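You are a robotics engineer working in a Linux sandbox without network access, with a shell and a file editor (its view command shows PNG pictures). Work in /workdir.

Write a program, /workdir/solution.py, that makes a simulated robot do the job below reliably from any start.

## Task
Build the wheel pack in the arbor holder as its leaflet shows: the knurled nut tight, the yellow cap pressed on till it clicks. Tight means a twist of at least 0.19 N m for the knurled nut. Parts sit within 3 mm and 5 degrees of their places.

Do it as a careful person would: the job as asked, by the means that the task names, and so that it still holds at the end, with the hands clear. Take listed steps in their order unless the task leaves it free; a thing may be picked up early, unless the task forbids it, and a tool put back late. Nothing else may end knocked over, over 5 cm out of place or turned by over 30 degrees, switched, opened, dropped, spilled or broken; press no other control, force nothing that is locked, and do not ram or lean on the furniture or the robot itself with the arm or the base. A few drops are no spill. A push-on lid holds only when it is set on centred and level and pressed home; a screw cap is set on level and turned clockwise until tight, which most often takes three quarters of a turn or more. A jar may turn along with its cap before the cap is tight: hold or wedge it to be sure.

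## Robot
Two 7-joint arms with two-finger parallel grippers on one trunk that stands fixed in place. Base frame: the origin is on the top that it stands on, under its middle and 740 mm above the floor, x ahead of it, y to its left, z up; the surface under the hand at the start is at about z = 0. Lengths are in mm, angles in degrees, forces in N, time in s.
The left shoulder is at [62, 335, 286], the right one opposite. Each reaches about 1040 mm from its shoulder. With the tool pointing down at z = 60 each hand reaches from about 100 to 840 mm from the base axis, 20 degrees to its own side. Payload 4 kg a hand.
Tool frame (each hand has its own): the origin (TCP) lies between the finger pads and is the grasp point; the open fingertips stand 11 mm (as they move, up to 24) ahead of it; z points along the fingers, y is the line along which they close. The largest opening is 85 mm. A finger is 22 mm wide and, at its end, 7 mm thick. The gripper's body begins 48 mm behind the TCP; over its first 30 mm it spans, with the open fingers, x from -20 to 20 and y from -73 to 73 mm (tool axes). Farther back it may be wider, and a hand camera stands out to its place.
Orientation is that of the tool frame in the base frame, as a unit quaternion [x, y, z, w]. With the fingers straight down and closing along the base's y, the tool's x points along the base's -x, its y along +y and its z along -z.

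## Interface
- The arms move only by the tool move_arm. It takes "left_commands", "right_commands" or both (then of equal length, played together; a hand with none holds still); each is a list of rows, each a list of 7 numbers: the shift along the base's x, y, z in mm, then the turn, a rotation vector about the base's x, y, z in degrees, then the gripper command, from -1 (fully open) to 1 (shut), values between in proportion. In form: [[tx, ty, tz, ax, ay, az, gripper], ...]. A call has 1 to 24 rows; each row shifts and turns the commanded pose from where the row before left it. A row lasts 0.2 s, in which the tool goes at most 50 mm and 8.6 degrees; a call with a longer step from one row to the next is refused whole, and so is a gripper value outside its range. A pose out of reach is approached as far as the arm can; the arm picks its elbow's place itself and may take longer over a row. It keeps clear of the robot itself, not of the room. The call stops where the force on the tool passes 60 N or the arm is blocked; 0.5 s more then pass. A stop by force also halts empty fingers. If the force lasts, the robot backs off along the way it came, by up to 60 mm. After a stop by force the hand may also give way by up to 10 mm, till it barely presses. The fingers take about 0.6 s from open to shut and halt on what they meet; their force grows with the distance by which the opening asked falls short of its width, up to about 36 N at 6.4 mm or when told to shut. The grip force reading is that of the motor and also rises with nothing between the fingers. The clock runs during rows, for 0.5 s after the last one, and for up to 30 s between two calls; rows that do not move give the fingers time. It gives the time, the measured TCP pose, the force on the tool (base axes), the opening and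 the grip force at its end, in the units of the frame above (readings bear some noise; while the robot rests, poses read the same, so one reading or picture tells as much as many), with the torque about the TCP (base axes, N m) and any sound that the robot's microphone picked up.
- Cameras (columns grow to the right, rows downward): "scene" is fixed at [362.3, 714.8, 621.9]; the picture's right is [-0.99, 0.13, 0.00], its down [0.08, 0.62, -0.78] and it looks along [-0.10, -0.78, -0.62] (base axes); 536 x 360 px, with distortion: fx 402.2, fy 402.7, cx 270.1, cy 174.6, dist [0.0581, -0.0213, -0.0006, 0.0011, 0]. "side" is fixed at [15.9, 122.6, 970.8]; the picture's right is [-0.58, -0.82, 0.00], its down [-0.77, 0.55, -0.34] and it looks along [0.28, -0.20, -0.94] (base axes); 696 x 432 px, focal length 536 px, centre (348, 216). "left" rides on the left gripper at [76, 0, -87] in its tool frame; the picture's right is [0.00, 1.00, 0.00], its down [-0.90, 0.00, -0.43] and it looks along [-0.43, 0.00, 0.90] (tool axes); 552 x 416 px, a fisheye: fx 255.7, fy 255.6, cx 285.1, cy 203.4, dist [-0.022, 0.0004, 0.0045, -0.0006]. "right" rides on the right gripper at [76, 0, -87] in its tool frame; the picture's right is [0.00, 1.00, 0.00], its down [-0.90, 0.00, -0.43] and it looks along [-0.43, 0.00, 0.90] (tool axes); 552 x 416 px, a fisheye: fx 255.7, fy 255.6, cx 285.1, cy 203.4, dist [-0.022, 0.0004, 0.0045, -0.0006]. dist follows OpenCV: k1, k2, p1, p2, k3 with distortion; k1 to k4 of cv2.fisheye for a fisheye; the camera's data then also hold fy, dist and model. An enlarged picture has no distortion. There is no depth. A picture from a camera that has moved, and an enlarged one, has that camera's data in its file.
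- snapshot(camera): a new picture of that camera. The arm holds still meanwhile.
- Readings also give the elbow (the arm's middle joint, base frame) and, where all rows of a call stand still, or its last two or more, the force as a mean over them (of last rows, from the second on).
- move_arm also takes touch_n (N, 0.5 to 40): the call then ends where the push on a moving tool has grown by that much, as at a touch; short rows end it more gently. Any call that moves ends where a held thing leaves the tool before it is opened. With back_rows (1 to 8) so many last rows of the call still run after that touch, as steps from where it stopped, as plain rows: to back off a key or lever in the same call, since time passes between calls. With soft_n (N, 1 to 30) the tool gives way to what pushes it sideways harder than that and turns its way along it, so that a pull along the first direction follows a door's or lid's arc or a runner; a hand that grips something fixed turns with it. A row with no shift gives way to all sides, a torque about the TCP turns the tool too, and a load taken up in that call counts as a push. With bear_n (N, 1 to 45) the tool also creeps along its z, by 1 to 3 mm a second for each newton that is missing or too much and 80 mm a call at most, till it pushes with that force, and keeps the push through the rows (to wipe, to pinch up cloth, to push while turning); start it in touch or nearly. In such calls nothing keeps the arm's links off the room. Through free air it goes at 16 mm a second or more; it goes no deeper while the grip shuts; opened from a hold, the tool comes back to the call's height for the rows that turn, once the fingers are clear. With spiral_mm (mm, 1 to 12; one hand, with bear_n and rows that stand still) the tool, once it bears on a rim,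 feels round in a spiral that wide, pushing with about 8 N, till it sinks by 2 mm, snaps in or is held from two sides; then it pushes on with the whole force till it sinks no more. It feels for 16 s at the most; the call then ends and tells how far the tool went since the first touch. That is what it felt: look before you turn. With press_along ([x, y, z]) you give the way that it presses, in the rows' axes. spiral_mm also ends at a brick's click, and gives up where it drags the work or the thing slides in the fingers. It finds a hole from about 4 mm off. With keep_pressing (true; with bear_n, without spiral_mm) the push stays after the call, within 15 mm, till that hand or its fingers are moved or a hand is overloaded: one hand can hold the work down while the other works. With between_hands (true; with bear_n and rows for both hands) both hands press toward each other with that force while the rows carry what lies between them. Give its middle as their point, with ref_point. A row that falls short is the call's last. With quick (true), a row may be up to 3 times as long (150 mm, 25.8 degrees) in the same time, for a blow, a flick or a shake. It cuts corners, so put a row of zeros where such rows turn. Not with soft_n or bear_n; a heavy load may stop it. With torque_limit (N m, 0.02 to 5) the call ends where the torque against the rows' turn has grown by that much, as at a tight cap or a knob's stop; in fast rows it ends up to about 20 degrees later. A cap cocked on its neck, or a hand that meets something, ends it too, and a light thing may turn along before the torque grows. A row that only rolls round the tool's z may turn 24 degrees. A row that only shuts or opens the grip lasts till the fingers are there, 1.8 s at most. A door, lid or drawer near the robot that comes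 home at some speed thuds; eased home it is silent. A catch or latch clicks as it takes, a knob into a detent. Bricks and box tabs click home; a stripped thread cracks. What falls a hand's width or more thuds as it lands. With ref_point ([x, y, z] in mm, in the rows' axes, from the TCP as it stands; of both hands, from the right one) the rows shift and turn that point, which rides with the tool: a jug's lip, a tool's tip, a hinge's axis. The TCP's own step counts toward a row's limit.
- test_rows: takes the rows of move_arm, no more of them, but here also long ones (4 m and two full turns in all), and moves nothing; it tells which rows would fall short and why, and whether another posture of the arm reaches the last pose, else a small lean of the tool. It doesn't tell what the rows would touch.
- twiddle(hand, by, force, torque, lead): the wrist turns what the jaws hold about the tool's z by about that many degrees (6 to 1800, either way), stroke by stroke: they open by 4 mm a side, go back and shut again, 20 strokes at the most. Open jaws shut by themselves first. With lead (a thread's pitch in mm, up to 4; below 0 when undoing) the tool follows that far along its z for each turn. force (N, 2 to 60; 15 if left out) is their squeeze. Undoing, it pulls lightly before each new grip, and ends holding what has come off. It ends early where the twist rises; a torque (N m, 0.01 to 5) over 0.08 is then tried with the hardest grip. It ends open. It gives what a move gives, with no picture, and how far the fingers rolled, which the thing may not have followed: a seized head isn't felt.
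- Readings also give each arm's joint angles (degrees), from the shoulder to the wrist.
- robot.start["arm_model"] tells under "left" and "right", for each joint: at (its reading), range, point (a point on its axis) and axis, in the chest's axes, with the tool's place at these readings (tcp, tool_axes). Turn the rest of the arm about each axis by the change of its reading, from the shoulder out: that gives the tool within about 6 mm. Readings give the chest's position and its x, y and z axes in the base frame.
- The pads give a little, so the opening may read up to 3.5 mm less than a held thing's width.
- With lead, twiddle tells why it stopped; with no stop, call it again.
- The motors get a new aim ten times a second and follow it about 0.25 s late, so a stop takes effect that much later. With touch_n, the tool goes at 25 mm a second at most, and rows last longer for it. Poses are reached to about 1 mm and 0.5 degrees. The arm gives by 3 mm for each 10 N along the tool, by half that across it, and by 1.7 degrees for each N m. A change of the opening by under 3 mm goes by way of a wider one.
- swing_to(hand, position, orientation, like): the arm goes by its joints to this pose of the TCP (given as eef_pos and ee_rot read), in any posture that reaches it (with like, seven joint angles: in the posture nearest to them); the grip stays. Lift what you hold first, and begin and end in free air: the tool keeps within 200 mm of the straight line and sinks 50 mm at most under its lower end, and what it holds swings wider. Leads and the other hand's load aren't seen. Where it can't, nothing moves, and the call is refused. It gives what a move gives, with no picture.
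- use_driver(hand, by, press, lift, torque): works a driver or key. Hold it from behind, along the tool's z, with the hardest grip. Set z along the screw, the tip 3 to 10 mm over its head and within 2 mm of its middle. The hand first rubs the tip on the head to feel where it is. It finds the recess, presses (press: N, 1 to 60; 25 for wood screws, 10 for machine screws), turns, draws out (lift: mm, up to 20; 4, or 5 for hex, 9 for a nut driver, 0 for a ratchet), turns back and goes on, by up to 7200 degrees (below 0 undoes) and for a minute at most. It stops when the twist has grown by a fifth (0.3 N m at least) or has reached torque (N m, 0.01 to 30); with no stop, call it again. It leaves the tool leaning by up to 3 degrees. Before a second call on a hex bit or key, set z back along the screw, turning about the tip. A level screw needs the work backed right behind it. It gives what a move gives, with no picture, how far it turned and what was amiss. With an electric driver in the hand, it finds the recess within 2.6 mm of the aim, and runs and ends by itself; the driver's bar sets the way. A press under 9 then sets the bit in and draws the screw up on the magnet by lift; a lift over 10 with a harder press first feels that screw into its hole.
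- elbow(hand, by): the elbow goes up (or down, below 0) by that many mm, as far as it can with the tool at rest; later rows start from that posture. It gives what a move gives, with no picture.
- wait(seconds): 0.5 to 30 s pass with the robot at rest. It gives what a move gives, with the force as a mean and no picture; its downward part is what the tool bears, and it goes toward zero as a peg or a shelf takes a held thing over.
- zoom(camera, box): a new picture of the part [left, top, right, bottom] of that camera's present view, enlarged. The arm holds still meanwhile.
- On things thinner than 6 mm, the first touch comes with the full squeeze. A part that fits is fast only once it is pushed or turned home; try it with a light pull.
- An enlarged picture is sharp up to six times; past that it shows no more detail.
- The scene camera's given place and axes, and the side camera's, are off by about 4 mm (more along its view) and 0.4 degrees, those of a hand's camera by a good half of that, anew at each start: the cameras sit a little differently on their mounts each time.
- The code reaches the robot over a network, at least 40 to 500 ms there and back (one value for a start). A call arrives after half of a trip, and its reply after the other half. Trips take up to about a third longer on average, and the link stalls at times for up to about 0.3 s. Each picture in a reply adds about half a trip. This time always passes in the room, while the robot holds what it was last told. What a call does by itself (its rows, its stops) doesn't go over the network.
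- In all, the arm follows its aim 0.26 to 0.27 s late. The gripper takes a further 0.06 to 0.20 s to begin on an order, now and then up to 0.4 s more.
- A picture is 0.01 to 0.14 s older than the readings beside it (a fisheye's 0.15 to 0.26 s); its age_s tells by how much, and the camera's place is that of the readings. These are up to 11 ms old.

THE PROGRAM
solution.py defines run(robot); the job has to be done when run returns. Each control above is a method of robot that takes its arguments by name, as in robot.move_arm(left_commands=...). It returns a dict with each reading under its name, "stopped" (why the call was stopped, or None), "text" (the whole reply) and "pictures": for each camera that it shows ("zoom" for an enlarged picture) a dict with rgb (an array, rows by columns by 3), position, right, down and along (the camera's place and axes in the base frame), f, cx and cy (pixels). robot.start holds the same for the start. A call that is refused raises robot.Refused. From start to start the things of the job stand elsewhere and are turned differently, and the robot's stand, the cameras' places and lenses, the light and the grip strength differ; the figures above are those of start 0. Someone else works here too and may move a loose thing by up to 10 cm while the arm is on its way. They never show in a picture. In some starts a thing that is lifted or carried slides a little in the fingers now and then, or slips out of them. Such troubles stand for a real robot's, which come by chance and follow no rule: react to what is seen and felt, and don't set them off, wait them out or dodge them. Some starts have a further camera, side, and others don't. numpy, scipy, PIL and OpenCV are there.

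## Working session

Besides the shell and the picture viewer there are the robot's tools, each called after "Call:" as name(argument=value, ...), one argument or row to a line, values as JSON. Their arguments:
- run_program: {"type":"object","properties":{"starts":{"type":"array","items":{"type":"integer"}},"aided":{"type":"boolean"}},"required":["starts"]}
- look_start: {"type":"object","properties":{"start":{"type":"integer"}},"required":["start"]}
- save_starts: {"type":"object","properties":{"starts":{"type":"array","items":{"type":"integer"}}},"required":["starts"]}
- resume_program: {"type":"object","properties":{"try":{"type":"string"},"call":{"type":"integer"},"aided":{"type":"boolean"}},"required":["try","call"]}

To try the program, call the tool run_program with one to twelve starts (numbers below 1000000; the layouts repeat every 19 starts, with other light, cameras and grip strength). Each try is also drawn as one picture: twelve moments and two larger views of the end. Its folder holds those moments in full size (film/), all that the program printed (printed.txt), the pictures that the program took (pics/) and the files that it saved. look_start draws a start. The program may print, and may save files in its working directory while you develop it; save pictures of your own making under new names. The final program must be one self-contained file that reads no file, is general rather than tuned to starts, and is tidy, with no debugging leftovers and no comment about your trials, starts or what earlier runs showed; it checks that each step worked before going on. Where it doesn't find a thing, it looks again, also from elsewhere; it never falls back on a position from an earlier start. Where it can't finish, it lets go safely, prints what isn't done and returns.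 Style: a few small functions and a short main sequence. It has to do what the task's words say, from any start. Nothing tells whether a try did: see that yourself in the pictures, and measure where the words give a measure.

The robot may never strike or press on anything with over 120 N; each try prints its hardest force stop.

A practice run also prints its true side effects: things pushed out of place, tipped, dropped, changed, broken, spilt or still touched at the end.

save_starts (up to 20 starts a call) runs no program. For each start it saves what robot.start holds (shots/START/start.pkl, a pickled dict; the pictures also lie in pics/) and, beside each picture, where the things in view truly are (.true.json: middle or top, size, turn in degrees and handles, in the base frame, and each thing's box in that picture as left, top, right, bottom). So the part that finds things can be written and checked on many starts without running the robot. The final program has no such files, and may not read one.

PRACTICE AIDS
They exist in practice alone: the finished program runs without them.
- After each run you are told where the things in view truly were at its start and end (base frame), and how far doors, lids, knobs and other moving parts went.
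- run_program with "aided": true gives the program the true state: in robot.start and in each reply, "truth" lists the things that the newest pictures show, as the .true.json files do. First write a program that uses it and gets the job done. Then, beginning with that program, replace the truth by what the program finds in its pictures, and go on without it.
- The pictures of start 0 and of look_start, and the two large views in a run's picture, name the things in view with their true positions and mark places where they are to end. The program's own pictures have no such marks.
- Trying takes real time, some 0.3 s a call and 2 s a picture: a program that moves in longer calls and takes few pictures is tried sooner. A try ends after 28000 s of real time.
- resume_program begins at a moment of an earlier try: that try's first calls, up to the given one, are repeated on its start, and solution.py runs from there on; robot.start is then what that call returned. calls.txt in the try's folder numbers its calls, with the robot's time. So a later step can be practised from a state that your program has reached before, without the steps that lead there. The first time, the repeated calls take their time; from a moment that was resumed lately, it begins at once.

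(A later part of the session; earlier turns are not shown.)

View /workdir/runs/018_start21/film.png

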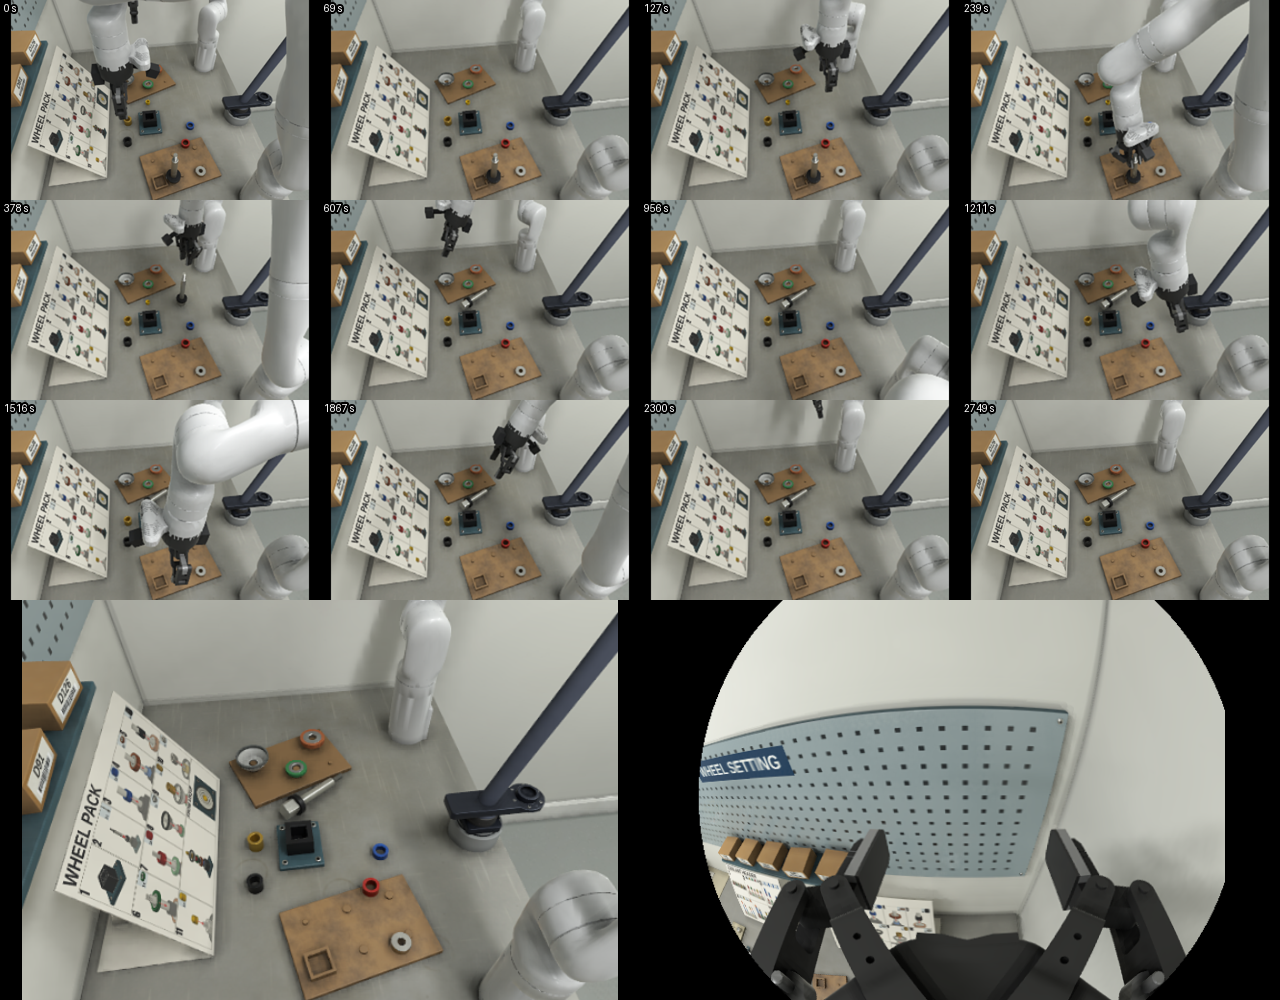

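```bash
cd /workdir; ls; wc -l src/* dev/*
```

```text
__pycache__
build.sh
collect.py
dat.py
data
dev
ev.sh
exp0.py
last.sh
lg.sh
lib0.py
mont.py
ortho.py
pics
rect.py
resume.txt
runs
shots
sol.py
solution.py
src
start0
t1.py
t10.py
t11.py
t12.py
t13.py
t14.py
t15.py
t16.py
t17.py
t18.py
t19.py
t2.py
t20.py
t21.py
t22.py
t3.py
t4.py
t5.py
t6.py
t7.py
t8.py
t9.py
tr.py
   72 src/10_head.py
  168 src/20_shapes.py
  194 src/30_vision.py
   92 src/40_finding.py
  111 src/45_bench.py
  184 src/50_arm.py
  112 src/60_plan.py
  161 src/70_looking.py
  160 src/75_grips.py
  273 src/80_job.py
  119 dev/dev.py
 1646 total
```

```bash
cd /workdir; cat src/10_head* src/20_shapes* src/30_vision*
```

```text
"""Builds the wheel pack: arbor into its holder, spacers and wheels onto it, nut tight, cap pressed on.

Lengths are in mm and angles in degrees. A pose is a pair (point, 3 x 3 matrix of axes) in the base frame.
"""
from contextlib import suppress
from copy import copy
from dataclasses import dataclass, field, replace
from functools import cached_property, lru_cache
from itertools import product

import cv2
import numpy as np
from scipy import ndimage
from scipy.optimize import least_squares
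from scipy.spatial.transform import Rotation

X, Y, Z = np.eye(3)


class Failed(Exception):
    """A step did not work."""


# ---------------------------------------------------------------- geometry

def unit(v):
    return np.asarray(v, float) / np.linalg.norm(v, axis=-1, keepdims=True)


def turn(axis, degrees):
    return cv2.Rodrigues(np.radians(degrees) * np.asarray(axis, float))[0]


def turn_vector(matrix):
    return Rotation.from_matrix(matrix).as_rotvec(degrees=True)


def angle(a, b):
    return np.degrees(np.arccos(np.clip(unit(a) @ unit(b), -1, 1)))


def heading(degrees):
    return np.array([np.cos(np.radians(degrees)), np.sin(np.radians(degrees)), 0])


def frame(z, x=(1, 0.01, 0.02)):
    """Axes with the given z, and x as near to the given one as can be."""
    z = unit(z)
    x = unit(x - z * (z @ x) + 1e-9 * np.array([1, 2, 0]))
    return np.array([x, [z[1] * x[2] - z[2] * x[1], z[2] * x[0] - z[0] * x[2], z[0] * x[1] - z[1] * x[0]], z]).T


def placed(pose, points):
    return pose[0] + points @ pose[1].T


def compose(outer, inner):
    return placed(outer, inner[0]), outer[1] @ inner[1]


def inverse(pose):
    return -pose[0] @ pose[1], pose[1].T


def shifted(pose, by):
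    return pose[0] + by, pose[1]


def lattice(*axes):
    return np.stack(np.meshgrid(*axes, indexing="ij"), -1).astype(float)


# ---------------------------------------------------------------- the parts' shapes

def line_samples(segments, step=2.0):
    """Points along straight edges, with the edges' directions."""
    points, tangents = [], []
    for a, b in np.asarray(segments, float):
        n = max(1, int(np.linalg.norm(b - a) / step))
        points.append(a + np.outer((np.arange(n) + 0.5) / n, b - a))
        tangents.append(np.tile(unit(b - a), (n, 1)))
    return np.vstack(points), np.vstack(tangents)


def circle_samples(radius, z, step=2.0):
    n = int(2 * np.pi * radius / step)
    out = np.array([heading(a) for a in (np.arange(n) + 0.5) * 360 / n])
    return radius * out + z * Z, np.cross(Z, out)


def joined(samples):
    return tuple(np.vstack(column) for column in zip(*samples))


def outline(corners, z):
    corners = [(x, y, z) for x, y in corners]
    return list(zip(corners, corners[1:] + corners[:1]))


def rectangle(x, y, z):
    return outline([(x, y), (-x, y), (-x, -y), (x, -y)], z)


def unhidden(points, eye, inside):
    """Which of the points the eye sees past the solid that inside() describes."""
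    steps = np.arange(1.5, 60, 2.5)[:, None, None]
    return ~inside(points + steps * unit(eye - points)).any(0)


class Turned:
    """A solid of revolution about z, given by the corners (radius, z) of its section."""

    def __init__(self, section, marks=(), plain=()):
        self.section = np.array(section, float)
        self.radius, self.low, self.high = self.section[:, 0].max(), self.section[:, 1].min(), self.section[:, 1].max()
        corners = [c for c in section if c not in plain]
        self.circles = joined([circle_samples(r, z) for r, z in corners + list(marks) if r > 0])
        self.sides = [(a, b) for a, b in zip(section, section[1:] + section[:1])
                      if abs(a[1] - b[1]) > 3 and a[0] > 0 and a in corners and b in corners]
        self.solid = np.zeros((int(4 * (self.high - self.low)) + 9, int(4 * self.radius) + 9), np.uint8)
        cv2.fillPoly(self.solid, [np.int32(np.round(4 * (self.section - [0, self.low - 1])))], 1)
        self.solid = cv2.erode(self.solid, np.ones((3, 3)))

    def inside(self, p):
        row = np.clip(4 * (p[..., 2] - self.low + 1) + 0.5, 0, self.solid.shape[0] - 1)
        column = np.minimum(4 * np.hypot(p[..., 0], p[..., 1]) + 0.5, self.solid.shape[1] - 1)
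        return self.solid[row.astype(int), column.astype(int)] > 0

    @lru_cache(maxsize=3000)
    def seen_from(self, polar, distance):
        """The creases and outlines that show to an eye in the xz plane."""
        eye = distance * turn(Y, polar)[:, 2]
        samples = [self.circles]
        for (r0, z0), (r1, z1) in self.sides:
            cosine = (r0 + (eye[2] - z0) * (r1 - r0) / (z1 - z0)) / max(eye[0], 1e-6)
            if abs(cosine) < 1:
                for sign in (1, -1):
                    out = heading(sign * np.degrees(np.arccos(cosine)))
                    samples.append(line_samples([(r0 * out + z0 * Z, r1 * out + z1 * Z)], 1.5))
        points, tangents = joined(samples)
        shown = unhidden(points, eye, self.inside)
        return points[shown], tangents[shown]

    def edges(self, pose, eye):
        centre, axis = pose[0], pose[1][:, 2]
        axes, distance = frame(axis, eye - centre), np.linalg.norm(eye - centre)
        points, tangents = self.seen_from(2 * round(angle(axis, eye - centre) / 2), 1.1 ** round(np.log(distance) / 0.0953))
        return centre + points @ axes.T, tangents @ axes.T

    def depth(self, axis):
        """How far the lowest point lies under the origin."""
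        return (self.section[:, 0] * np.hypot(axis[0], axis[1]) - self.section[:, 1] * axis[2]).max()

    @cached_property
    def skin(self):
        """Points all over the surface."""
        ends = np.c_[self.section[:, 0], 0 * self.section[:, 0], self.section[:, 1]]
        section = np.vstack([ends, line_samples(list(zip(ends, np.roll(ends, -1, 0))))[0]])
        return np.vstack([circle_samples(r, z, 1.5)[0] for r, _, z in section if r > 1])


class Wire:
    """A solid given by its edges and by a test for the points that it hides."""

    def __init__(self, samples, inside):
        (self.points, self.tangents), self.inside = joined(samples), inside

    def edges(self, pose, eye):
        centre, axes = pose
        shown = unhidden(self.points, (eye - centre) @ axes, self.inside)
        return centre + self.points[shown] @ axes.T, self.tangents[shown] @ axes.T


def ring(radius, height, bore=10.25, hub=None):
    h = height / 2
    upper = [(bore, h - 1), (bore + 1, h), (radius - 0.6, h), (radius, h - 0.6)]
    return Turned(upper + [(r, -z) for r, z in upper[::-1]], marks=[(hub, h), (hub, -h)] if hub else [])


def in_foot(p):
    x, y = np.abs(p[..., 0]), np.abs(p[..., 1])
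    return ((np.maximum(x, y) < 14.6) & (x + y < 25.6) & (np.abs(p[..., 2] + 21) < 14.6)) | ARBOR.inside(p)


def in_holder(p):
    out = np.abs(p[..., :2]).max(-1)
    return (out > 16.9) & (out < BLOCK - 0.4) & (p[..., 2] < SOCKET_TOP - 0.4)


# The arbor's origin is the middle of its flange, the holder's lies on the bench, the others' is their middle.
FLANGE, BALANCE, SHOULDER, TIP = 6.0, 23.0, 115.0, 148.0
PLATE, BLOCK, SOCKET_TOP, BOARD, PEDESTAL = (45, 55), 27.0, 52.0, 12.0, 24.0
SHOULDER_TOP, ARBOR_TOP = SOCKET_TOP + FLANGE + SHOULDER, SOCKET_TOP + FLANGE + TIP
ARBOR = Turned([(0, -36), (14.5, -36), (14.5, -6), (23.5, -6), (24, -5.5), (24, 5.5), (23.5, 6), (9.9, 6), (9.9, 114),
                (8.9, 115), (5.8, 115), (5.8, 146.5), (4.5, 148), (0, 148)], plain=[(14.5, -36), (14.5, -6)])
OCTAGON = [(15, 11), (11, 15), (-11, 15), (-15, 11), (-15, -11), (-11, -15), (11, -15), (15, -11)]
FOOT = Wire([line_samples(outline(OCTAGON, -36) + [((x, y, -35), (x, y, -7)) for x, y in OCTAGON])], in_foot)
SCREWS = [np.array([x, y, 0]) for x in (-33, 33) for y in (-43, 43)]
HOLDER = Wire([line_samples(rectangle(r, r, SOCKET_TOP - z)) for r, z in ((BLOCK, 0), (16.85, 0), (15.35, 1.5))]
              + [(at + p, t) for at in SCREWS for p, t in (circle_samples(5.85, 14.5, 1.5), circle_samples(3.05, 14.9, 1.5))],
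              in_holder)
CUP = Turned([(10.25, -13), (10.25, -9), (11.25, -8), (22, -8), (33.5, 8), (33, 14), (37.5, 14), (37.5, 7), (25, -14), (11.25, -14)])
CAP = Turned([(0, 9), (6.5, 9), (9.5, 5.2), (9.5, -9), (7.2, -9), (6.2, -8), (6.2, 4), (0, 4)], marks=[(9.5, 1.8)])


@dataclass(eq=False)
class Part:
    name: str
    shape: Turned
    colour: str
    bands: list  # radius, lower and upper end of each cylinder on which the fingers may press, the best first
    seat: float  # the height of its origin in the finished pack
    mouth: float = SHOULDER_TOP  # the height at which its lower end meets what guides it
    loose: float = 0  # how far over its seat it rests till it is screwed or pressed home
    reversible: bool = True
    pose: tuple = None  # None while it is in a hand, or lost
    fitted: bool = False
    tried: list = field(default_factory=list)  # the plans by which it has been picked

    def covers(self, point):
        return np.linalg.norm((placed(self.pose, self.shape.skin[::9]) - point)[:, :2], axis=1).min() < 4


def kit():
    """The parts in the leaflet's order."""
    def plain(name, colour, radius, height, floor, hub=None):
        return Part(name, ring(radius, height, hub=hub), colour, [(radius, -height / 2, height / 2)], floor + height / 2)

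    return [Part("arbor", ARBOR, "black", [(9.9, FLANGE, SHOULDER), (24, -FLANGE, FLANGE)], 58, SOCKET_TOP, reversible=False),
            plain("blue spacer", "blue", 16, 15, 64),
            plain("wide wheel", "orange", 30, 12, 79, hub=22.5),
            plain("black spacer", "black", 16, 24, 91),
            plain("narrow wheel", "green", 25, 8, 115, hub=17.5),
            plain("red spacer", "red", 16, 18, 123),
            Part("cup wheel", CUP, "grey", [(37.5, 6, 14)], 155, reversible=False),
            plain("brass bush", "brass", 16, 28, 147),
            Part("knurled nut", ring(17, 16, bore=6.1), "grey", [(17, -8, 8)], 184, ARBOR_TOP, loose=10),
            Part("yellow cap", CAP, "yellow", [(9.5, -9, 5)], 204, ARBOR_TOP, loose=1, reversible=False)]


# ---------------------------------------------------------------- pictures

BINS, CELL = 12, 2
CELLS = lattice(np.arange(-80, 760, CELL), np.arange(-700, 760, CELL), [0])[:, :, 0]
COLOURS = {  # ranges of hue (degrees), saturation and brightness (the bench has 1)
    "red": ((-20, 9), (0.45, 1), (0.25, 9)),
    "orange": ((9, 24), (0.5, 1), (0.5, 9)),
    "brass": ((36, 56), (0.42, 1), (0.35, 9)),
    "yellow": ((40, 62), (0.62, 1), (0.6, 9)),
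    "green": ((110, 165), (0.3, 1), (0.25, 9)),
    "blue": ((208, 240), (0.5, 1), (0.3, 9)),
    "teal": ((180, 212), (0.18, 0.62), (0.25, 1.3)),
    "wood": ((20, 38), (0.2, 0.62), (0.45, 2)),
    "beige": ((35, 56), (0.065, 0.22), (0.6, 1.6)),
    "black": ((-60, 300), (0, 0.35), (0, 0.62)),
    "grey": ((-60, 300), (0, 0.17), (0.6, 9)),
}


def mounted(camera, error):
    position, axes = camera
    return position + axes @ error[:3], axes @ turn(error[3:], 1)


class View:
    """An enlarged (so undistorted) picture with its camera."""

    def __init__(self, picture, white, mount):
        axes = np.stack([picture[k] for k in ("right", "down", "along")], 1)
        self.given = np.array(picture["position"]), Rotation.from_matrix(axes).as_matrix()
        self.f, self.middle = picture["f"], np.array([picture["cx"], picture["cy"]]) - 0.5
        self.rgb = picture["rgb"].astype(np.float32) / np.float32(white)
        self.size = np.array(self.rgb.shape[1::-1])
        self.mount = mount

    @property
    def camera(self):
        """The camera's pose, corrected by the shift and turn in which its mount is off."""
        return mounted(self.given, self.mount)

    def project(self, points, camera=None):
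        eye, axes = camera or self.camera
        local = (points - eye) @ axes
        return self.f * local[..., :2] / np.maximum(local[..., 2:], 1) + self.middle

    def within(self, pixels, margin=2):
        return ((pixels > margin) & (pixels < self.size - 1 - margin)).all(-1)

    def scale(self, point):
        """Pixels for each mm at that point."""
        eye, axes = self.camera
        return self.f / max((point - eye) @ axes[:, 2], 1)

    def sample(self, image, points):
        """The image's values at a lattice of points, and which of them are in view."""
        pixels = self.project(points).astype(np.float32)
        return cv2.remap(image.astype(np.float32), pixels, None, cv2.INTER_LINEAR), self.within(pixels)

    @cached_property
    def hsv(self):
        hsv = cv2.cvtColor(cv2.GaussianBlur(self.rgb, (0, 0), 0.8), cv2.COLOR_RGB2HSV)
        hsv[..., 0] = (hsv[..., 0] + 60) % 360 - 60
        bench = (hsv[..., 1] < 0.15) & (hsv[..., 2] > 70) & (hsv[..., 2] < 175)
        hsv[..., 2] /= np.median(hsv[..., 2][bench]) if bench.mean() > 0.05 else 115
        return hsv

    def mask(self, colour):
        low, high = np.array(COLOURS[colour], np.float32).T
        return ((self.hsv >= low) & (self.hsv <= high)).all(-1)

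    def contrast(self):
        """Where grey is much lighter or darker than its surroundings."""
        light = np.uint8(np.clip(50 * np.log(self.hsv[..., 2] + 0.05) + 160, 0, 255))
        return (cv2.absdiff(light, cv2.medianBlur(light, 161)) > 11) & (self.hsv[..., 1] < 0.25)

    @cached_property
    def edges(self):
        """Edge points; and for each direction and pixel the nearest such point and its distance."""
        image = cv2.GaussianBlur(np.log(self.rgb + 40), (0, 0), 0.9 if self.f < 700 else 1.3)
        gx, gy = cv2.Sobel(image, -1, 1, 0), cv2.Sobel(image, -1, 0, 1)
        xx, yy, xy = (gx * gx).sum(2), (gy * gy).sum(2), (gx * gy).sum(2)
        strength, normal = np.sqrt(xx + yy), np.arctan2(2 * xy, xx - yy) / 2
        across = np.dstack([np.cos(normal), np.sin(normal)])
        pixels = np.float32(np.dstack(np.indices(strength.shape)[::-1]))
        ahead, behind = (cv2.remap(strength, pixels + s * across, None, cv2.INTER_LINEAR) for s in (1, -1))
        least = np.maximum(4 * np.median(strength), 0.14 * cv2.dilate(strength, np.ones((21, 21))))
        ridge = strength > np.maximum(np.maximum(ahead, behind), least)
        pixels += across * ((ahead - behind) / (4 * strength - 2 * ahead - 2 * behind + 1e-6) * ridge)[..., None]
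        points, nearest, distance, first = [], [], [], 0
        for k in range(BINS):
            chosen = ridge & (np.cos(2 * (normal - k * np.pi / BINS)) > np.cos(2 * np.pi / BINS))
            chosen[0, 0] = True
            d, label = cv2.distanceTransformWithLabels(np.uint8(~chosen), cv2.DIST_L2, 5, labelType=cv2.DIST_LABEL_PIXEL)
            points.append(pixels[chosen])
            nearest.append(np.uint16(np.minimum(label - 1 + first, 65535)))
            distance.append(np.uint8(np.minimum(4 * d, 255)))
            first += chosen.sum()
        return np.vstack(points), np.array(nearest), np.array(distance)

    def outline(self, shape, pose, camera=None):
        """The shape's visible edge points, their pixels, their normals in the picture and their direction bins."""
        camera = camera or self.camera
        points, tangents = shape.edges(pose, camera[0])
        pixels = self.project(points, camera)
        along = unit(self.project(points + 0.1 * tangents, camera) - pixels + 1e-9)
        normals = along[:, ::-1] * [-1, 1]
        return points, pixels, normals, np.round(np.arctan2(normals[:, 1], normals[:, 0]) * BINS / np.pi).astype(int) % BINS


def match(view, shape, pose, reach):
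    """Pairs the shape's edge points with the picture's: points, directions of the gaps, gaps (mm) and weights."""
    eye, axes = view.camera
    points, pixels, normals, bins = view.outline(shape, pose)
    seen = view.within(pixels)
    points, pixels, normals, bins = points[seen], pixels[seen], normals[seen], bins[seen]
    found, nearest, _ = view.edges
    column, row = np.round(pixels).astype(int).T
    offset = found[nearest[bins, row, column]] - pixels
    plane = np.c_[normals, -((pixels - view.middle) * normals).sum(1) / view.f] @ axes.T
    scale = view.f / ((points - eye) @ axes[:, 2]) * np.linalg.norm(plane, axis=1)
    gap = (offset * normals).sum(1) / scale
    away = np.hypot(gap, np.maximum(np.linalg.norm(offset, axis=1) - 1, 0) / scale / 2)
    weight = np.maximum(1 - (away / np.maximum(reach, 1.8 / scale)) ** 2, 0) ** 2
    return points, unit(plane), gap, weight


def support(views, shape, pose, reach=0.7):
    """The share of the shape's edges that the views bear out, low unless they do so in both directions."""
    found, wanted = 0, 10
    for view in views:
        _, push, _, weight = match(view, shape, pose, reach)
        normals = push @ view.camera[1][:, :2]
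        found += np.sqrt(abs(np.linalg.det(normals.T @ (normals * weight[:, None]))))
        wanted += np.sqrt(abs(np.linalg.det(normals.T @ normals)))
    return found / wanted


def refine(views, shape, pose, reaches=(4, 3, 2, 2, 1.5, 1, 1, 0.7, 0.7), freedom=np.eye(6)):
    """Fits the pose to the edges by the motions that freedom's rows allow. Gives it with the share of edges borne out."""
    centre, axes = pose
    for reach in reaches:
        points, push, gap, weight = (np.concatenate(c) for c in zip(*(match(v, shape, (centre, axes), reach) for v in views)))
        rows = np.hstack([push, np.cross(points - centre, push) / 20]) @ freedom.T
        step = np.linalg.solve(rows.T @ (rows * weight[:, None]) + 0.2 * np.eye(len(freedom)), rows.T @ (weight * gap)) @ freedom
        centre, axes = centre + step[:3], turn(step[3:] / 20, np.degrees(1)) @ axes
    return (centre, axes), support(views, shape, (centre, axes), reaches[-1])


def search(views, shape, poses, shifts, blur=2.0, keep=4):
    """Tries each pose at each shift and gives the few whose edges lie nearest to the pictures'."""
    total, count = np.zeros((len(poses), len(shifts))), np.full((len(poses), 1), 10.0)
    for view in views:
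        camera, distance = view.camera, view.edges[2]
        middle = np.mean([pose[0] for pose in poses], 0)
        moves = np.round(view.project(middle + shifts) - view.project(middle)).astype(int) @ [1, view.size[0]]
        worth = np.exp(-0.5 * (np.arange(256, dtype=np.float32) / (4 * blur * view.scale(middle))) ** 2)
        for k, pose in enumerate(poses):
            _, pixels, _, bins = view.outline(shape, pose, camera)
            used = np.linspace(0, len(pixels) - 1, 60).astype(int)
            used = used[view.within(pixels[used])]
            index = bins[used] * distance[0].size + np.round(pixels[used]).astype(int) @ [1, view.size[0]]
            total[k] += worth[distance.take(index[:, None] + moves, mode="clip")].sum(0)
            count[k] += len(used)
    score = total / count
    return [(poses[k][0] + shifts[score[k].argmax()], poses[k][1]) for k in np.argsort(-score.max(1))[:keep]]


def best_fit(views, shape, poses, **options):
    return max((refine(views, shape, pose, **options) for pose in poses), key=lambda fit: fit[1])


def mosaic(views, images, points):
    """The mean of the views' images at a lattice of points."""
    total, seen = 0, 0
    for view, image in zip(views, images):
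        values, within = view.sample(image, points)
        total, seen = total + values * within, seen + within
    return total / np.maximum(seen, 1)


def peaks(views, masks, height, radius, most):
    """The places at that height where the views agree best that their masks are set."""
    points = CELLS + height * Z
    share = ndimage.gaussian_filter(mosaic(views, masks, points), 0.6 * radius / CELL)
    top = (share == ndimage.maximum_filter(share, 7)) & (share > 0.03)
    return points[top][np.argsort(-share[top])[:most]]


def showing(views, point, most=4):
    """The views that show the point best."""
    views = [view for view in views if view.within(view.project(point), 12)]
    return sorted(views, key=lambda view: -view.scale(point) * (view.camera[0] - point)[2] / np.linalg.norm(view.camera[0] - point))[:most]
```

```bash
cd /workdir; cat src/40_finding* src/45_bench* src/50_arm*
```

```text
# ---------------------------------------------------------------- finding things

UPRIGHT = np.eye(6)[[0, 1, 2, 5]]


def around(reach, step, heights=(0,)):
    span = np.arange(-reach, reach + 0.01, step)
    return lattice(span, span, heights).reshape(-1, 3)


def find_holder(views):
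    fits = [((0 * Z, np.eye(3)), 0)]
    for seed in peaks(views, [view.mask("teal") for view in views], BOARD, 75, 3):
        poses = [(seed * [1, 1, 0], turn(Z, yaw)) for yaw in range(-90, 90, 3)]
        fits += [best_fit([view], HOLDER, search([view], HOLDER, poses, around(39, 1.5), blur=1), reaches=(2, 1.5, 1, 1),
                          freedom=UPRIGHT) for view in showing(views, seed)]
    (centre, axes), score = max(fits, key=lambda fit: fit[1])
    return (centre * [1, 1, 0], axes), score


def calibrate(views, rough):
    """From one camera's views of the holder from several sides: the holder's pose, and how the camera's mount is off."""
    marks = lattice((-30, 30), (-30, 30), (BOARD, SOCKET_TOP)).reshape(-1, 3)
    poses = [(rough[0] + z * Z, rough[1] @ turn(Z, yaw)) for z in range(-9, 10, 3) for yaw in (-1.5, 0, 1.5)]
    fits = [best_fit([view], HOLDER, search([view], HOLDER, poses, around(15, 0.6), blur=0.5),
                     reaches=(1, 1, 0.7, 0.7, 0.5, 0.5), freedom=UPRIGHT) for view in views]
    seen = [(view, view.project(placed(pose, marks))) for view, (pose, score) in zip(views, fits) if score > 0.35]
    if len(seen) < 3:
        return None

    def holder(x):
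        return rough[0] + [x[0], x[1], 0], rough[1] @ turn(Z, x[2])

    def errors(x):
        gaps = [view.project(placed(holder(x), marks), mounted(view.given, x[3:])) - pixels for view, pixels in seen]
        return np.r_[np.ravel(gaps), x[3:] / [2, 2, 3, 0.25, 0.25, 0.25]]

    x = least_squares(errors, np.zeros(9), loss="soft_l1").x
    return holder(x), x[3:]


def resting_poses(part, point):
    """The ways in which the part may rest with its middle over the point, and its lowest end level with it."""
    if part.shape is ARBOR:
        tilts, step = (0, 91, 97), 6
    else:
        tilts, step = range(0, 91 if part.reversible else 181, 15), 15
    axes = [turn(Z, yaw) @ turn(Y, tilt) for tilt in tilts
            for yaw in np.linspace(0, 360, 1 + int(360 / step * np.sin(np.radians(tilt))), endpoint=False)]
    return [(point + Z * part.shape.depth(a[:, 2]), a) for a in axes]


def colour_share(views, part, pose):
    """How much of the part's surface at this pose has the part's colour."""
    skin = part.shape.skin[::7]
    points = placed(pose, skin[(np.abs(skin[:, 2]) <= FLANGE) | (part.shape is not ARBOR)])[None]
    values, seen = zip(*(view.sample(view.mask(part.colour), points) for view in views))
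    return (np.array(values) * seen).sum() / (np.sum(seen) + 1)


def rated(views, part, fit):
    """The fit, with its score lowered unless the part's colour shows there too."""
    return fit[0], fit[1] * min(1.0, colour_share(views, part, fit[0]) / 0.4)


def fit_near(views, part, point, floor=0):
    """The pose near the point, resting at about the floor's height, that explains the views best; and its score."""
    poses = resting_poses(part, np.r_[point[:2], floor])
    shifts = around(max(16, 0.8 * part.shape.radius), 2, (0, BOARD, PEDESTAL))
    return rated(views, part, best_fit(views, part.shape, search(views, part.shape, poses, shifts)))


def find(views, part, others):
    """Looks for the part all over the views, away from the other parts. Gives its likeliest pose and the score."""
    masks = [view.contrast() if part.colour == "grey" else view.mask(part.colour) for view in views]
    height = PEDESTAL + 10 if part.shape.radius > 24 else 20
    seeds = peaks(views, masks, height, min(part.shape.radius, 30), 6 if part.colour not in ("grey", "black") else 30)
    fits = [(None, 0)]
    for seed in seeds:
        near = showing(views, seed)
        if len(near) > 1 and not any(other.covers(seed) for other in others):
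            fits.append(fit_near(near, part, seed))
    return max(fits, key=lambda fit: fit[1])


def foot_pose(views, pose):
    """The arbor's pose, turned about its axis so that its x and y lie along the sides of its square foot."""
    poses = [(pose[0], pose[1] @ turn(Z, yaw)) for yaw in np.arange(0, 90, 1.0)]
    scores = ndimage.gaussian_filter1d([support(views, FOOT, pose, 0.8) for pose in poses], 1, mode="wrap")
    return poses[scores.argmax()]


# ---------------------------------------------------------------- what stands in the way

LEAFLET = 210  # half its width
BOARD_BUMPS = (  # pegs, socket and pedestals of the two boards: x, y, half width, height
    [(-35, 3, 8, 17), (45, 3, 8, 17), (-35, -81, 8, 17), (45, -81, 8, 17), (45, 83, 5, 17), (-35, 83, 22, 26)],
    [(-35, 0, 10, 29), (35, -81, 10, 29), (30, 79, 10, 29), (-45, -83, 5, 17)])


def cell_of(points):
    index = np.clip((points[..., :2] - CELLS[0, 0, :2]) / CELL + 0.5, 0, np.array(CELLS.shape[:2]) - 1).astype(int)
    return index[..., 0], index[..., 1]


def block(pose, x, y, half, height):
    """The heights of an upright block that stands at (x, y) in the pose's frame."""
    return height * (np.abs(((CELLS - pose[0]) @ pose[1])[..., :2] - (x, y)) <= half).all(-1)


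def rectangles(views, colour):
    """Poses and half sizes of the boards of that colour."""
    mask = np.uint8(mosaic(views, [view.mask(colour) for view in views], CELLS + BOARD * Z) > 0.5)
    mask = cv2.morphologyEx(cv2.morphologyEx(mask, cv2.MORPH_OPEN, np.ones((5, 5))), cv2.MORPH_CLOSE, np.ones((17, 17)))
    for contour in cv2.findContours(mask, cv2.RETR_EXTERNAL, cv2.CHAIN_APPROX_NONE)[0]:
        if cv2.contourArea(contour) > 9000 / CELL ** 2:
            middle, size, yaw = cv2.minAreaRect(np.float32(CELLS[contour[:, 0, 1], contour[:, 0, 0], :2]))
            yield (np.r_[middle, 0], turn(Z, yaw + 90 * (size[0] > size[1]))), np.sort(size) / 2 + 1


def board_heights(views, pose):
    """Tells the two wooden boards, and which way round they lie, by their pegs."""
    def shape(bumps):
        tops = [(np.array([x, y, 0]), line_samples(rectangle(r, r, z)) if r > 20 else circle_samples(r, z)) for x, y, r, z in bumps]
        return Wire([(at + p, t) for at, (p, t) in tops], lambda p: p[..., 2] < 0)

    near = showing(views, pose[0], 6)
    choices = [(bumps, (pose[0], pose[1] @ turn(Z, yaw))) for bumps in BOARD_BUMPS for yaw in (0, 180)]
    bumps, pose = max(choices, key=lambda choice: support(near, shape(choice[0]), choice[1], 2.5))
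    return np.max([block(pose, 0, 0, (80, 125), BOARD)] + [block(pose, x, y, r + 1, z) for x, y, r, z in bumps], 0)


def kit_heights(views, pose, half):
    """The neighbouring job's board: what stands on it is carved out by where the views see past it."""
    heights = block(pose, 0, 0, half, BOARD)
    board, bench = [view.mask("beige") for view in views], [view.mask("beige") | view.mask("grey") for view in views]
    cells = CELLS[heights > 0][None]
    solid, top = True, BOARD
    for z in range(18, 130, 4):
        solid = solid & (mosaic(views, board if z < 40 else bench, cells + z * Z)[0] < 0.15)
        top = np.where(solid, z + 4, top)
    heights[heights > 0] = top
    return heights


def best_edge(worth, yaw):
    sums = ndimage.uniform_filter1d(worth[cell_of(CELLS @ turn(Z, yaw).T)], 2 * LEAFLET // CELL, 1, mode="constant")
    return sums.max(), yaw, sums.argmax()


def leaflet_heights(views, holder):
    """The leaflets lean back from their lower edges, which show as long steps from the grey bench to white paper."""
    light = mosaic(views, [view.hsv[..., 2] * (view.hsv[..., 1] < 0.15) for view in views], CELLS + 2 * Z)
    seen = mosaic(views, [np.ones(view.size[::-1]) for view in views], CELLS) > 0.5
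    paper, bench = (np.roll(ndimage.uniform_filter(light, 3), shift, 0) for shift in (-3, 4))
    sheet = np.roll(ndimage.uniform_filter(np.float32(light > 1.2), (21, 3)), -12, 0) > 0.55
    step = sheet & (paper > 1.2) & (paper > 1.3 * bench) & (bench > 0.4) & (CELLS[..., 0] > holder[0][0] + 90)
    worth = np.where(step, 1.0, -0.5) * ndimage.binary_erosion(seen, iterations=10)
    heights = np.zeros(light.shape)
    while True:
        score, yaw, index = max(best_edge(worth, yaw) for yaw in np.arange(-15, 15.1, 0.5))
        if score < 0.1:
            return heights
        local = CELLS @ turn(Z, yaw) - CELLS.reshape(-1, 3)[index]
        beside = np.abs(local[..., 1]) < LEAFLET + 3
        heights = np.maximum(heights, beside * np.clip(1.45 * (local[..., 0] + 4), 0, 270))
        worth[beside] = -0.5


def stray_heights(views, explained):
    """What else shows in brass or blue: fittings, with the bar that carries them, and hoses that lie about."""
    stray = mosaic(views, [view.mask("brass") | view.mask("blue") for view in views], CELLS + 35 * Z) > 0.5
    stray = ndimage.binary_opening(stray & ~ndimage.binary_dilation(explained, iterations=15))
    return 60 * ndimage.binary_dilation(stray, np.ones((3, 3)), iterations=12)


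def fixed_heights(holder):
    """The holder, the robot's trunk and the arms' feet."""
    base = (0 * Z, np.eye(3))
    return np.max([block(holder, 0, 0, PLATE, BOARD), block(holder, 0, 0, BLOCK + 1, SOCKET_TOP), block(base, 0, 0, 50, 120),
                   block(base, 0, 0, (88, 28), 120), block(base, -60, 0, (85, 30), 2000)]
                  + [block(holder, x, y, 6, 15) for x, y, _ in SCREWS]
                  + [340 * (np.linalg.norm(CELLS - (60, y, 0), axis=-1) < 60) for y in (-330, 330)], 0)


def part_heights(parts):
    heights = np.zeros(CELLS.shape[:2], np.float32)
    for part in parts:
        points = placed(part.pose, part.shape.skin)
        np.maximum.at(heights, cell_of(points), points[:, 2])
    return heights


def bench_heights(views, holder, parts):
    """The heights of all that stands on the bench, but for the parts."""
    under_parts = ndimage.binary_dilation(part_heights(parts) > 0, iterations=3)
    kits = [kit_heights(views, pose, half) for pose, half in rectangles(views, "beige")]
    heights = np.max([fixed_heights(holder), leaflet_heights(views, holder)]
                     + [board_heights(views, pose) for pose, _ in rectangles(views, "wood")]
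                     + [np.where(under_parts, np.minimum(heights, BOARD), heights) for heights in kits], 0)
    return np.maximum(heights, stray_heights(views, under_parts | (heights > BOARD))).astype(np.float32)


# ---------------------------------------------------------------- the arms

UPPER_ARM, FOREARM, HAND = 420.8, 314.3, 309.5
JOINT_RANGES = np.array([(-175, 175), (-126, 126), (-175, 175), (2, 145), (-175, 175), (-117, 117), (-175, 175)])
JOINT_SIGNS = {"left": np.array([-1, 1, 1, 1, 1, 1, 1]), "right": np.array([1, 1, -1, 1, -1, 1, -1])}
CAMERA, PALM, OPEN = np.array([76, 0, -87.0]), -48.0, 85.0


def tool(azimuth, lean=0):
    """The axes of a tool that points down, its camera to that azimuth, and then leans so that the camera rises."""
    return turn(Z, azimuth - 180) @ turn(Y, 180 + lean)


def tip_depth(width):
    """How far the fingertips stand ahead of the TCP at this opening."""
    return np.sqrt(57 ** 2 - (width / 2 - 5.5) ** 2) - 32.4


def hand_boxes(width):
    """The hand at this opening as boxes, each with its ranges of x, |y| and z."""
    inner, tip = width / 2, tip_depth(width)
    return np.array([[(-11, 11), (inner, inner + 7), (tip - 6, tip)],
                     [(-11, 11), (inner, inner + 13), (tip - 40, tip - 6)],
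                     [(-20, 20), (inner, inner + 34), (PALM, tip - 39)],
                     [(-21, 21), (inner, 66), (PALM, -34)],
                     [(-22, 22), (0, max(66, inner + 33)), (-100, PALM)],
                     [(-59, 100), (0, 21), (-121, -82)],
                     [(30, 82), (0, 48), (-167, -140)],
                     [(-40, 40), (0, 40), (-260, -100)]])


@lru_cache(maxsize=100)
def hand_skin(width):
    """Points all over the hand at this opening."""
    points = []
    for k, box in enumerate(hand_boxes(width)):
        step = 4 if k < 2 else 10
        grid = lattice(*(np.linspace(a, b, 2 + int((b - a) / step)) for a, b in box)).reshape(-1, 3)
        points.append(grid[np.isclose(grid[..., None], box).any((1, 2))])
    points = np.vstack(points)
    return np.vstack([points, points * [1, -1, 1]])


def in_hand(points, width, margin):
    """Whether any of the points (tool frame) lies in the hand. The margin does not apply toward the pads."""
    boxes = hand_boxes(width) + [(-margin, margin), (0, margin), (-margin, margin)]
    boxes[:4, 1, 0] += 0.5
    points = np.c_[points[:, 0], np.abs(points[:, 1]), points[:, 2]][:, None]
    return ((points >= boxes[..., 0]) & (points <= boxes[..., 1])).all(-1).any()


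@dataclass(eq=False)
class Hold:
    """A part between the fingers: its pose in the tool frame, and its width where they press."""
    part: Part
    pose: tuple
    width: float

    @property
    def release(self):
        """The opening at which the fingers are clear of it."""
        return min(max(self.width + 8, 32), OPEN)

    def load(self, every=1):
        """Points all over the hand and the part (tool frame)."""
        return np.vstack([hand_skin(self.width)[::every], placed(self.pose, self.part.shape.skin[::5 * every])])


def white_of(picture):
    pixels = picture["rgb"][::4, ::4].reshape(-1, 3).astype(float)
    grey = pixels[(np.ptp(pixels, axis=1) < 0.25 * pixels.max(1)) & (pixels.max(1) > 60)]
    return np.median(grey / grey[:, 1:2], 0)


class Arm:
    """One arm with its hand and camera."""

    def __init__(self, robot, side):
        self.robot, self.side, self.reading = robot, side, robot.start
        self.outward = Y if side == "left" else -Y
        self.shoulder = np.array([60, 0, 285.8]) + 330 * self.outward
        self.lens = robot.start["pictures"][side]
        axes = np.stack([self.lens[k] for k in ("right", "down", "along")], 1)
        self.camera = compose(inverse(self.pose), (np.array(self.lens["position"]), axes))
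        self.white, self.mount = white_of(self.lens), np.zeros(6)
        self.opening = OPEN
        self.holder = None  # the holder's pose as this arm measures it
        self.hold = None
        self.clicked = False

    def read(self, name):
        return np.array(self.reading[f"{self.side}_{name}"], float)

    @property
    def pose(self):
        return self.read("eef_pos"), Rotation.from_quat(self.read("ee_rot")).as_matrix()

    @property
    def joints(self):
        return self.read("joint angles") * JOINT_SIGNS[self.side]

    def solve(self, pose):
        """The joint angles for this pose with the elbow up, or None."""
        reach = pose[0] - HAND * pose[1][:, 2] - self.shoulder
        d = np.linalg.norm(reach)
        if not 250 < d < 730:
            return None
        q1 = np.degrees(np.arctan2(reach[1], reach[0]))
        q2 = np.degrees(np.arccos(reach[2] / d) - np.arccos((UPPER_ARM ** 2 + d * d - FOREARM ** 2) / (2 * UPPER_ARM * d)))
        q4 = np.degrees(np.arccos((d * d - UPPER_ARM ** 2 - FOREARM ** 2) / (2 * UPPER_ARM * FOREARM)))
        m = (turn(Z, q1) @ turn(Y, q2 + q4)).T @ pose[1]
        wrist = np.degrees([np.arctan2(m[1, 2], m[0, 2]), np.arccos(np.clip(m[2, 2], -1, 1)), np.arctan2(-m[2, 1], m[2, 0])])
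        if abs(wrist[0]) > 115:
            wrist = (wrist * [1, -1, 1] + [360, 180, 360]) % 360 - 180
        return np.r_[q1, q2, 0, q4, wrist]

    def chain(self, joints):
        """The elbow, the wrist and the tool's pose at these joint angles."""
        upper = turn(Z, joints[0]) @ turn(Y, joints[1])
        fore = upper @ turn(Z, joints[2]) @ turn(Y, joints[3])
        hand = fore @ turn(Z, joints[4]) @ turn(Y, joints[5]) @ turn(Z, joints[6] + 180)
        elbow = self.shoulder + UPPER_ARM * upper[:, 2]
        wrist = elbow + FOREARM * fore[:, 2]
        return elbow, wrist, (wrist + HAND * hand[:, 2], hand)

    def call(self, control, **arguments):
        """Calls one of the robot's controls for this hand. Gives why it stopped, if it did."""
        if control not in ("move_arm", "wait"):
            arguments["hand"] = self.side
        try:
            self.reading = getattr(self.robot, control)(**arguments)
        except self.robot.Refused as refusal:
            raise Failed(f"{control} was refused: {refusal}")
        self.clicked |= any(f"heard: {sound}" in self.reading["text"] for sound in ("snap", "click"))
        return self.reading["stopped"]

    def play(self, rows, **options):
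        """Plays rows of shifts and turns with the grip as it is."""
        grip = float(np.clip(1 - 2 * self.opening / OPEN, -1, 1))
        return self.call("move_arm", **{f"{self.side}_commands": [[*map(float, row), grip] for row in rows]}, **options)

    def move(self, pose, step=30.0, **options):
        """Goes straight to the pose. Gives why it stopped, if it did."""
        while True:
            now = self.pose
            way = np.r_[pose[0] - now[0], turn_vector(pose[1] @ now[1].T)]
            count = int(max(np.linalg.norm(way[:3]) / step, np.linalg.norm(way[3:]) / 6)) + 1
            stopped = self.play([way / count] * min(count, 24), **options)
            if stopped or count <= 24 or np.linalg.norm(self.pose[0] - now[0]) < 1:
                return stopped

    def settle(self, pose, **options):
        """Goes to the pose, and corrects what is left over."""
        for _ in range(3):
            stopped = self.move(pose, **options)
            if stopped or (np.linalg.norm(self.pose[0] - pose[0]) < 1.1 and np.linalg.norm(turn_vector(pose[1] @ self.pose[1].T)) < 0.7):
                return stopped

    def grip(self, opening):
        self.opening = min(opening, OPEN)
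        self.play([np.zeros(6)] * 3)

    def swing(self, joints, pose):
        stopped = self.call("swing_to", position=pose[0].tolist(), orientation=Rotation.from_matrix(pose[1]).as_quat().tolist(),
                            like=(joints * JOINT_SIGNS[self.side]).tolist())
        if stopped:
            raise Failed(f"the {self.side} arm was stopped on its way ({stopped})")

    def view(self, point, radius):
        """An enlarged picture of what lies within the radius around the point."""
        self.call("wait", seconds=0.5)
        x, y, z = placed(inverse(compose(self.pose, self.camera)), point)
        off = np.hypot(x, y) + 1e-6
        half = min(self.lens["f"] * np.arctan(radius / np.hypot(off, z)), 200)
        middle = self.lens["f"] * np.arctan2(off, z) * np.array([x, y]) / off + (self.lens["cx"], self.lens["cy"])
        middle = np.clip(middle, half + 1, np.array(self.lens["rgb"].shape[1::-1]) - half - 1)
        reply = self.robot.zoom(camera=self.side, box=np.r_[middle - half, middle + half].tolist())
        return View(reply["pictures"]["zoom"], self.white, self.mount)

    def load(self):
        """Points all over the hand and the part in it (tool frame)."""
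        return self.hold.load() if self.hold else hand_skin(self.opening)
```

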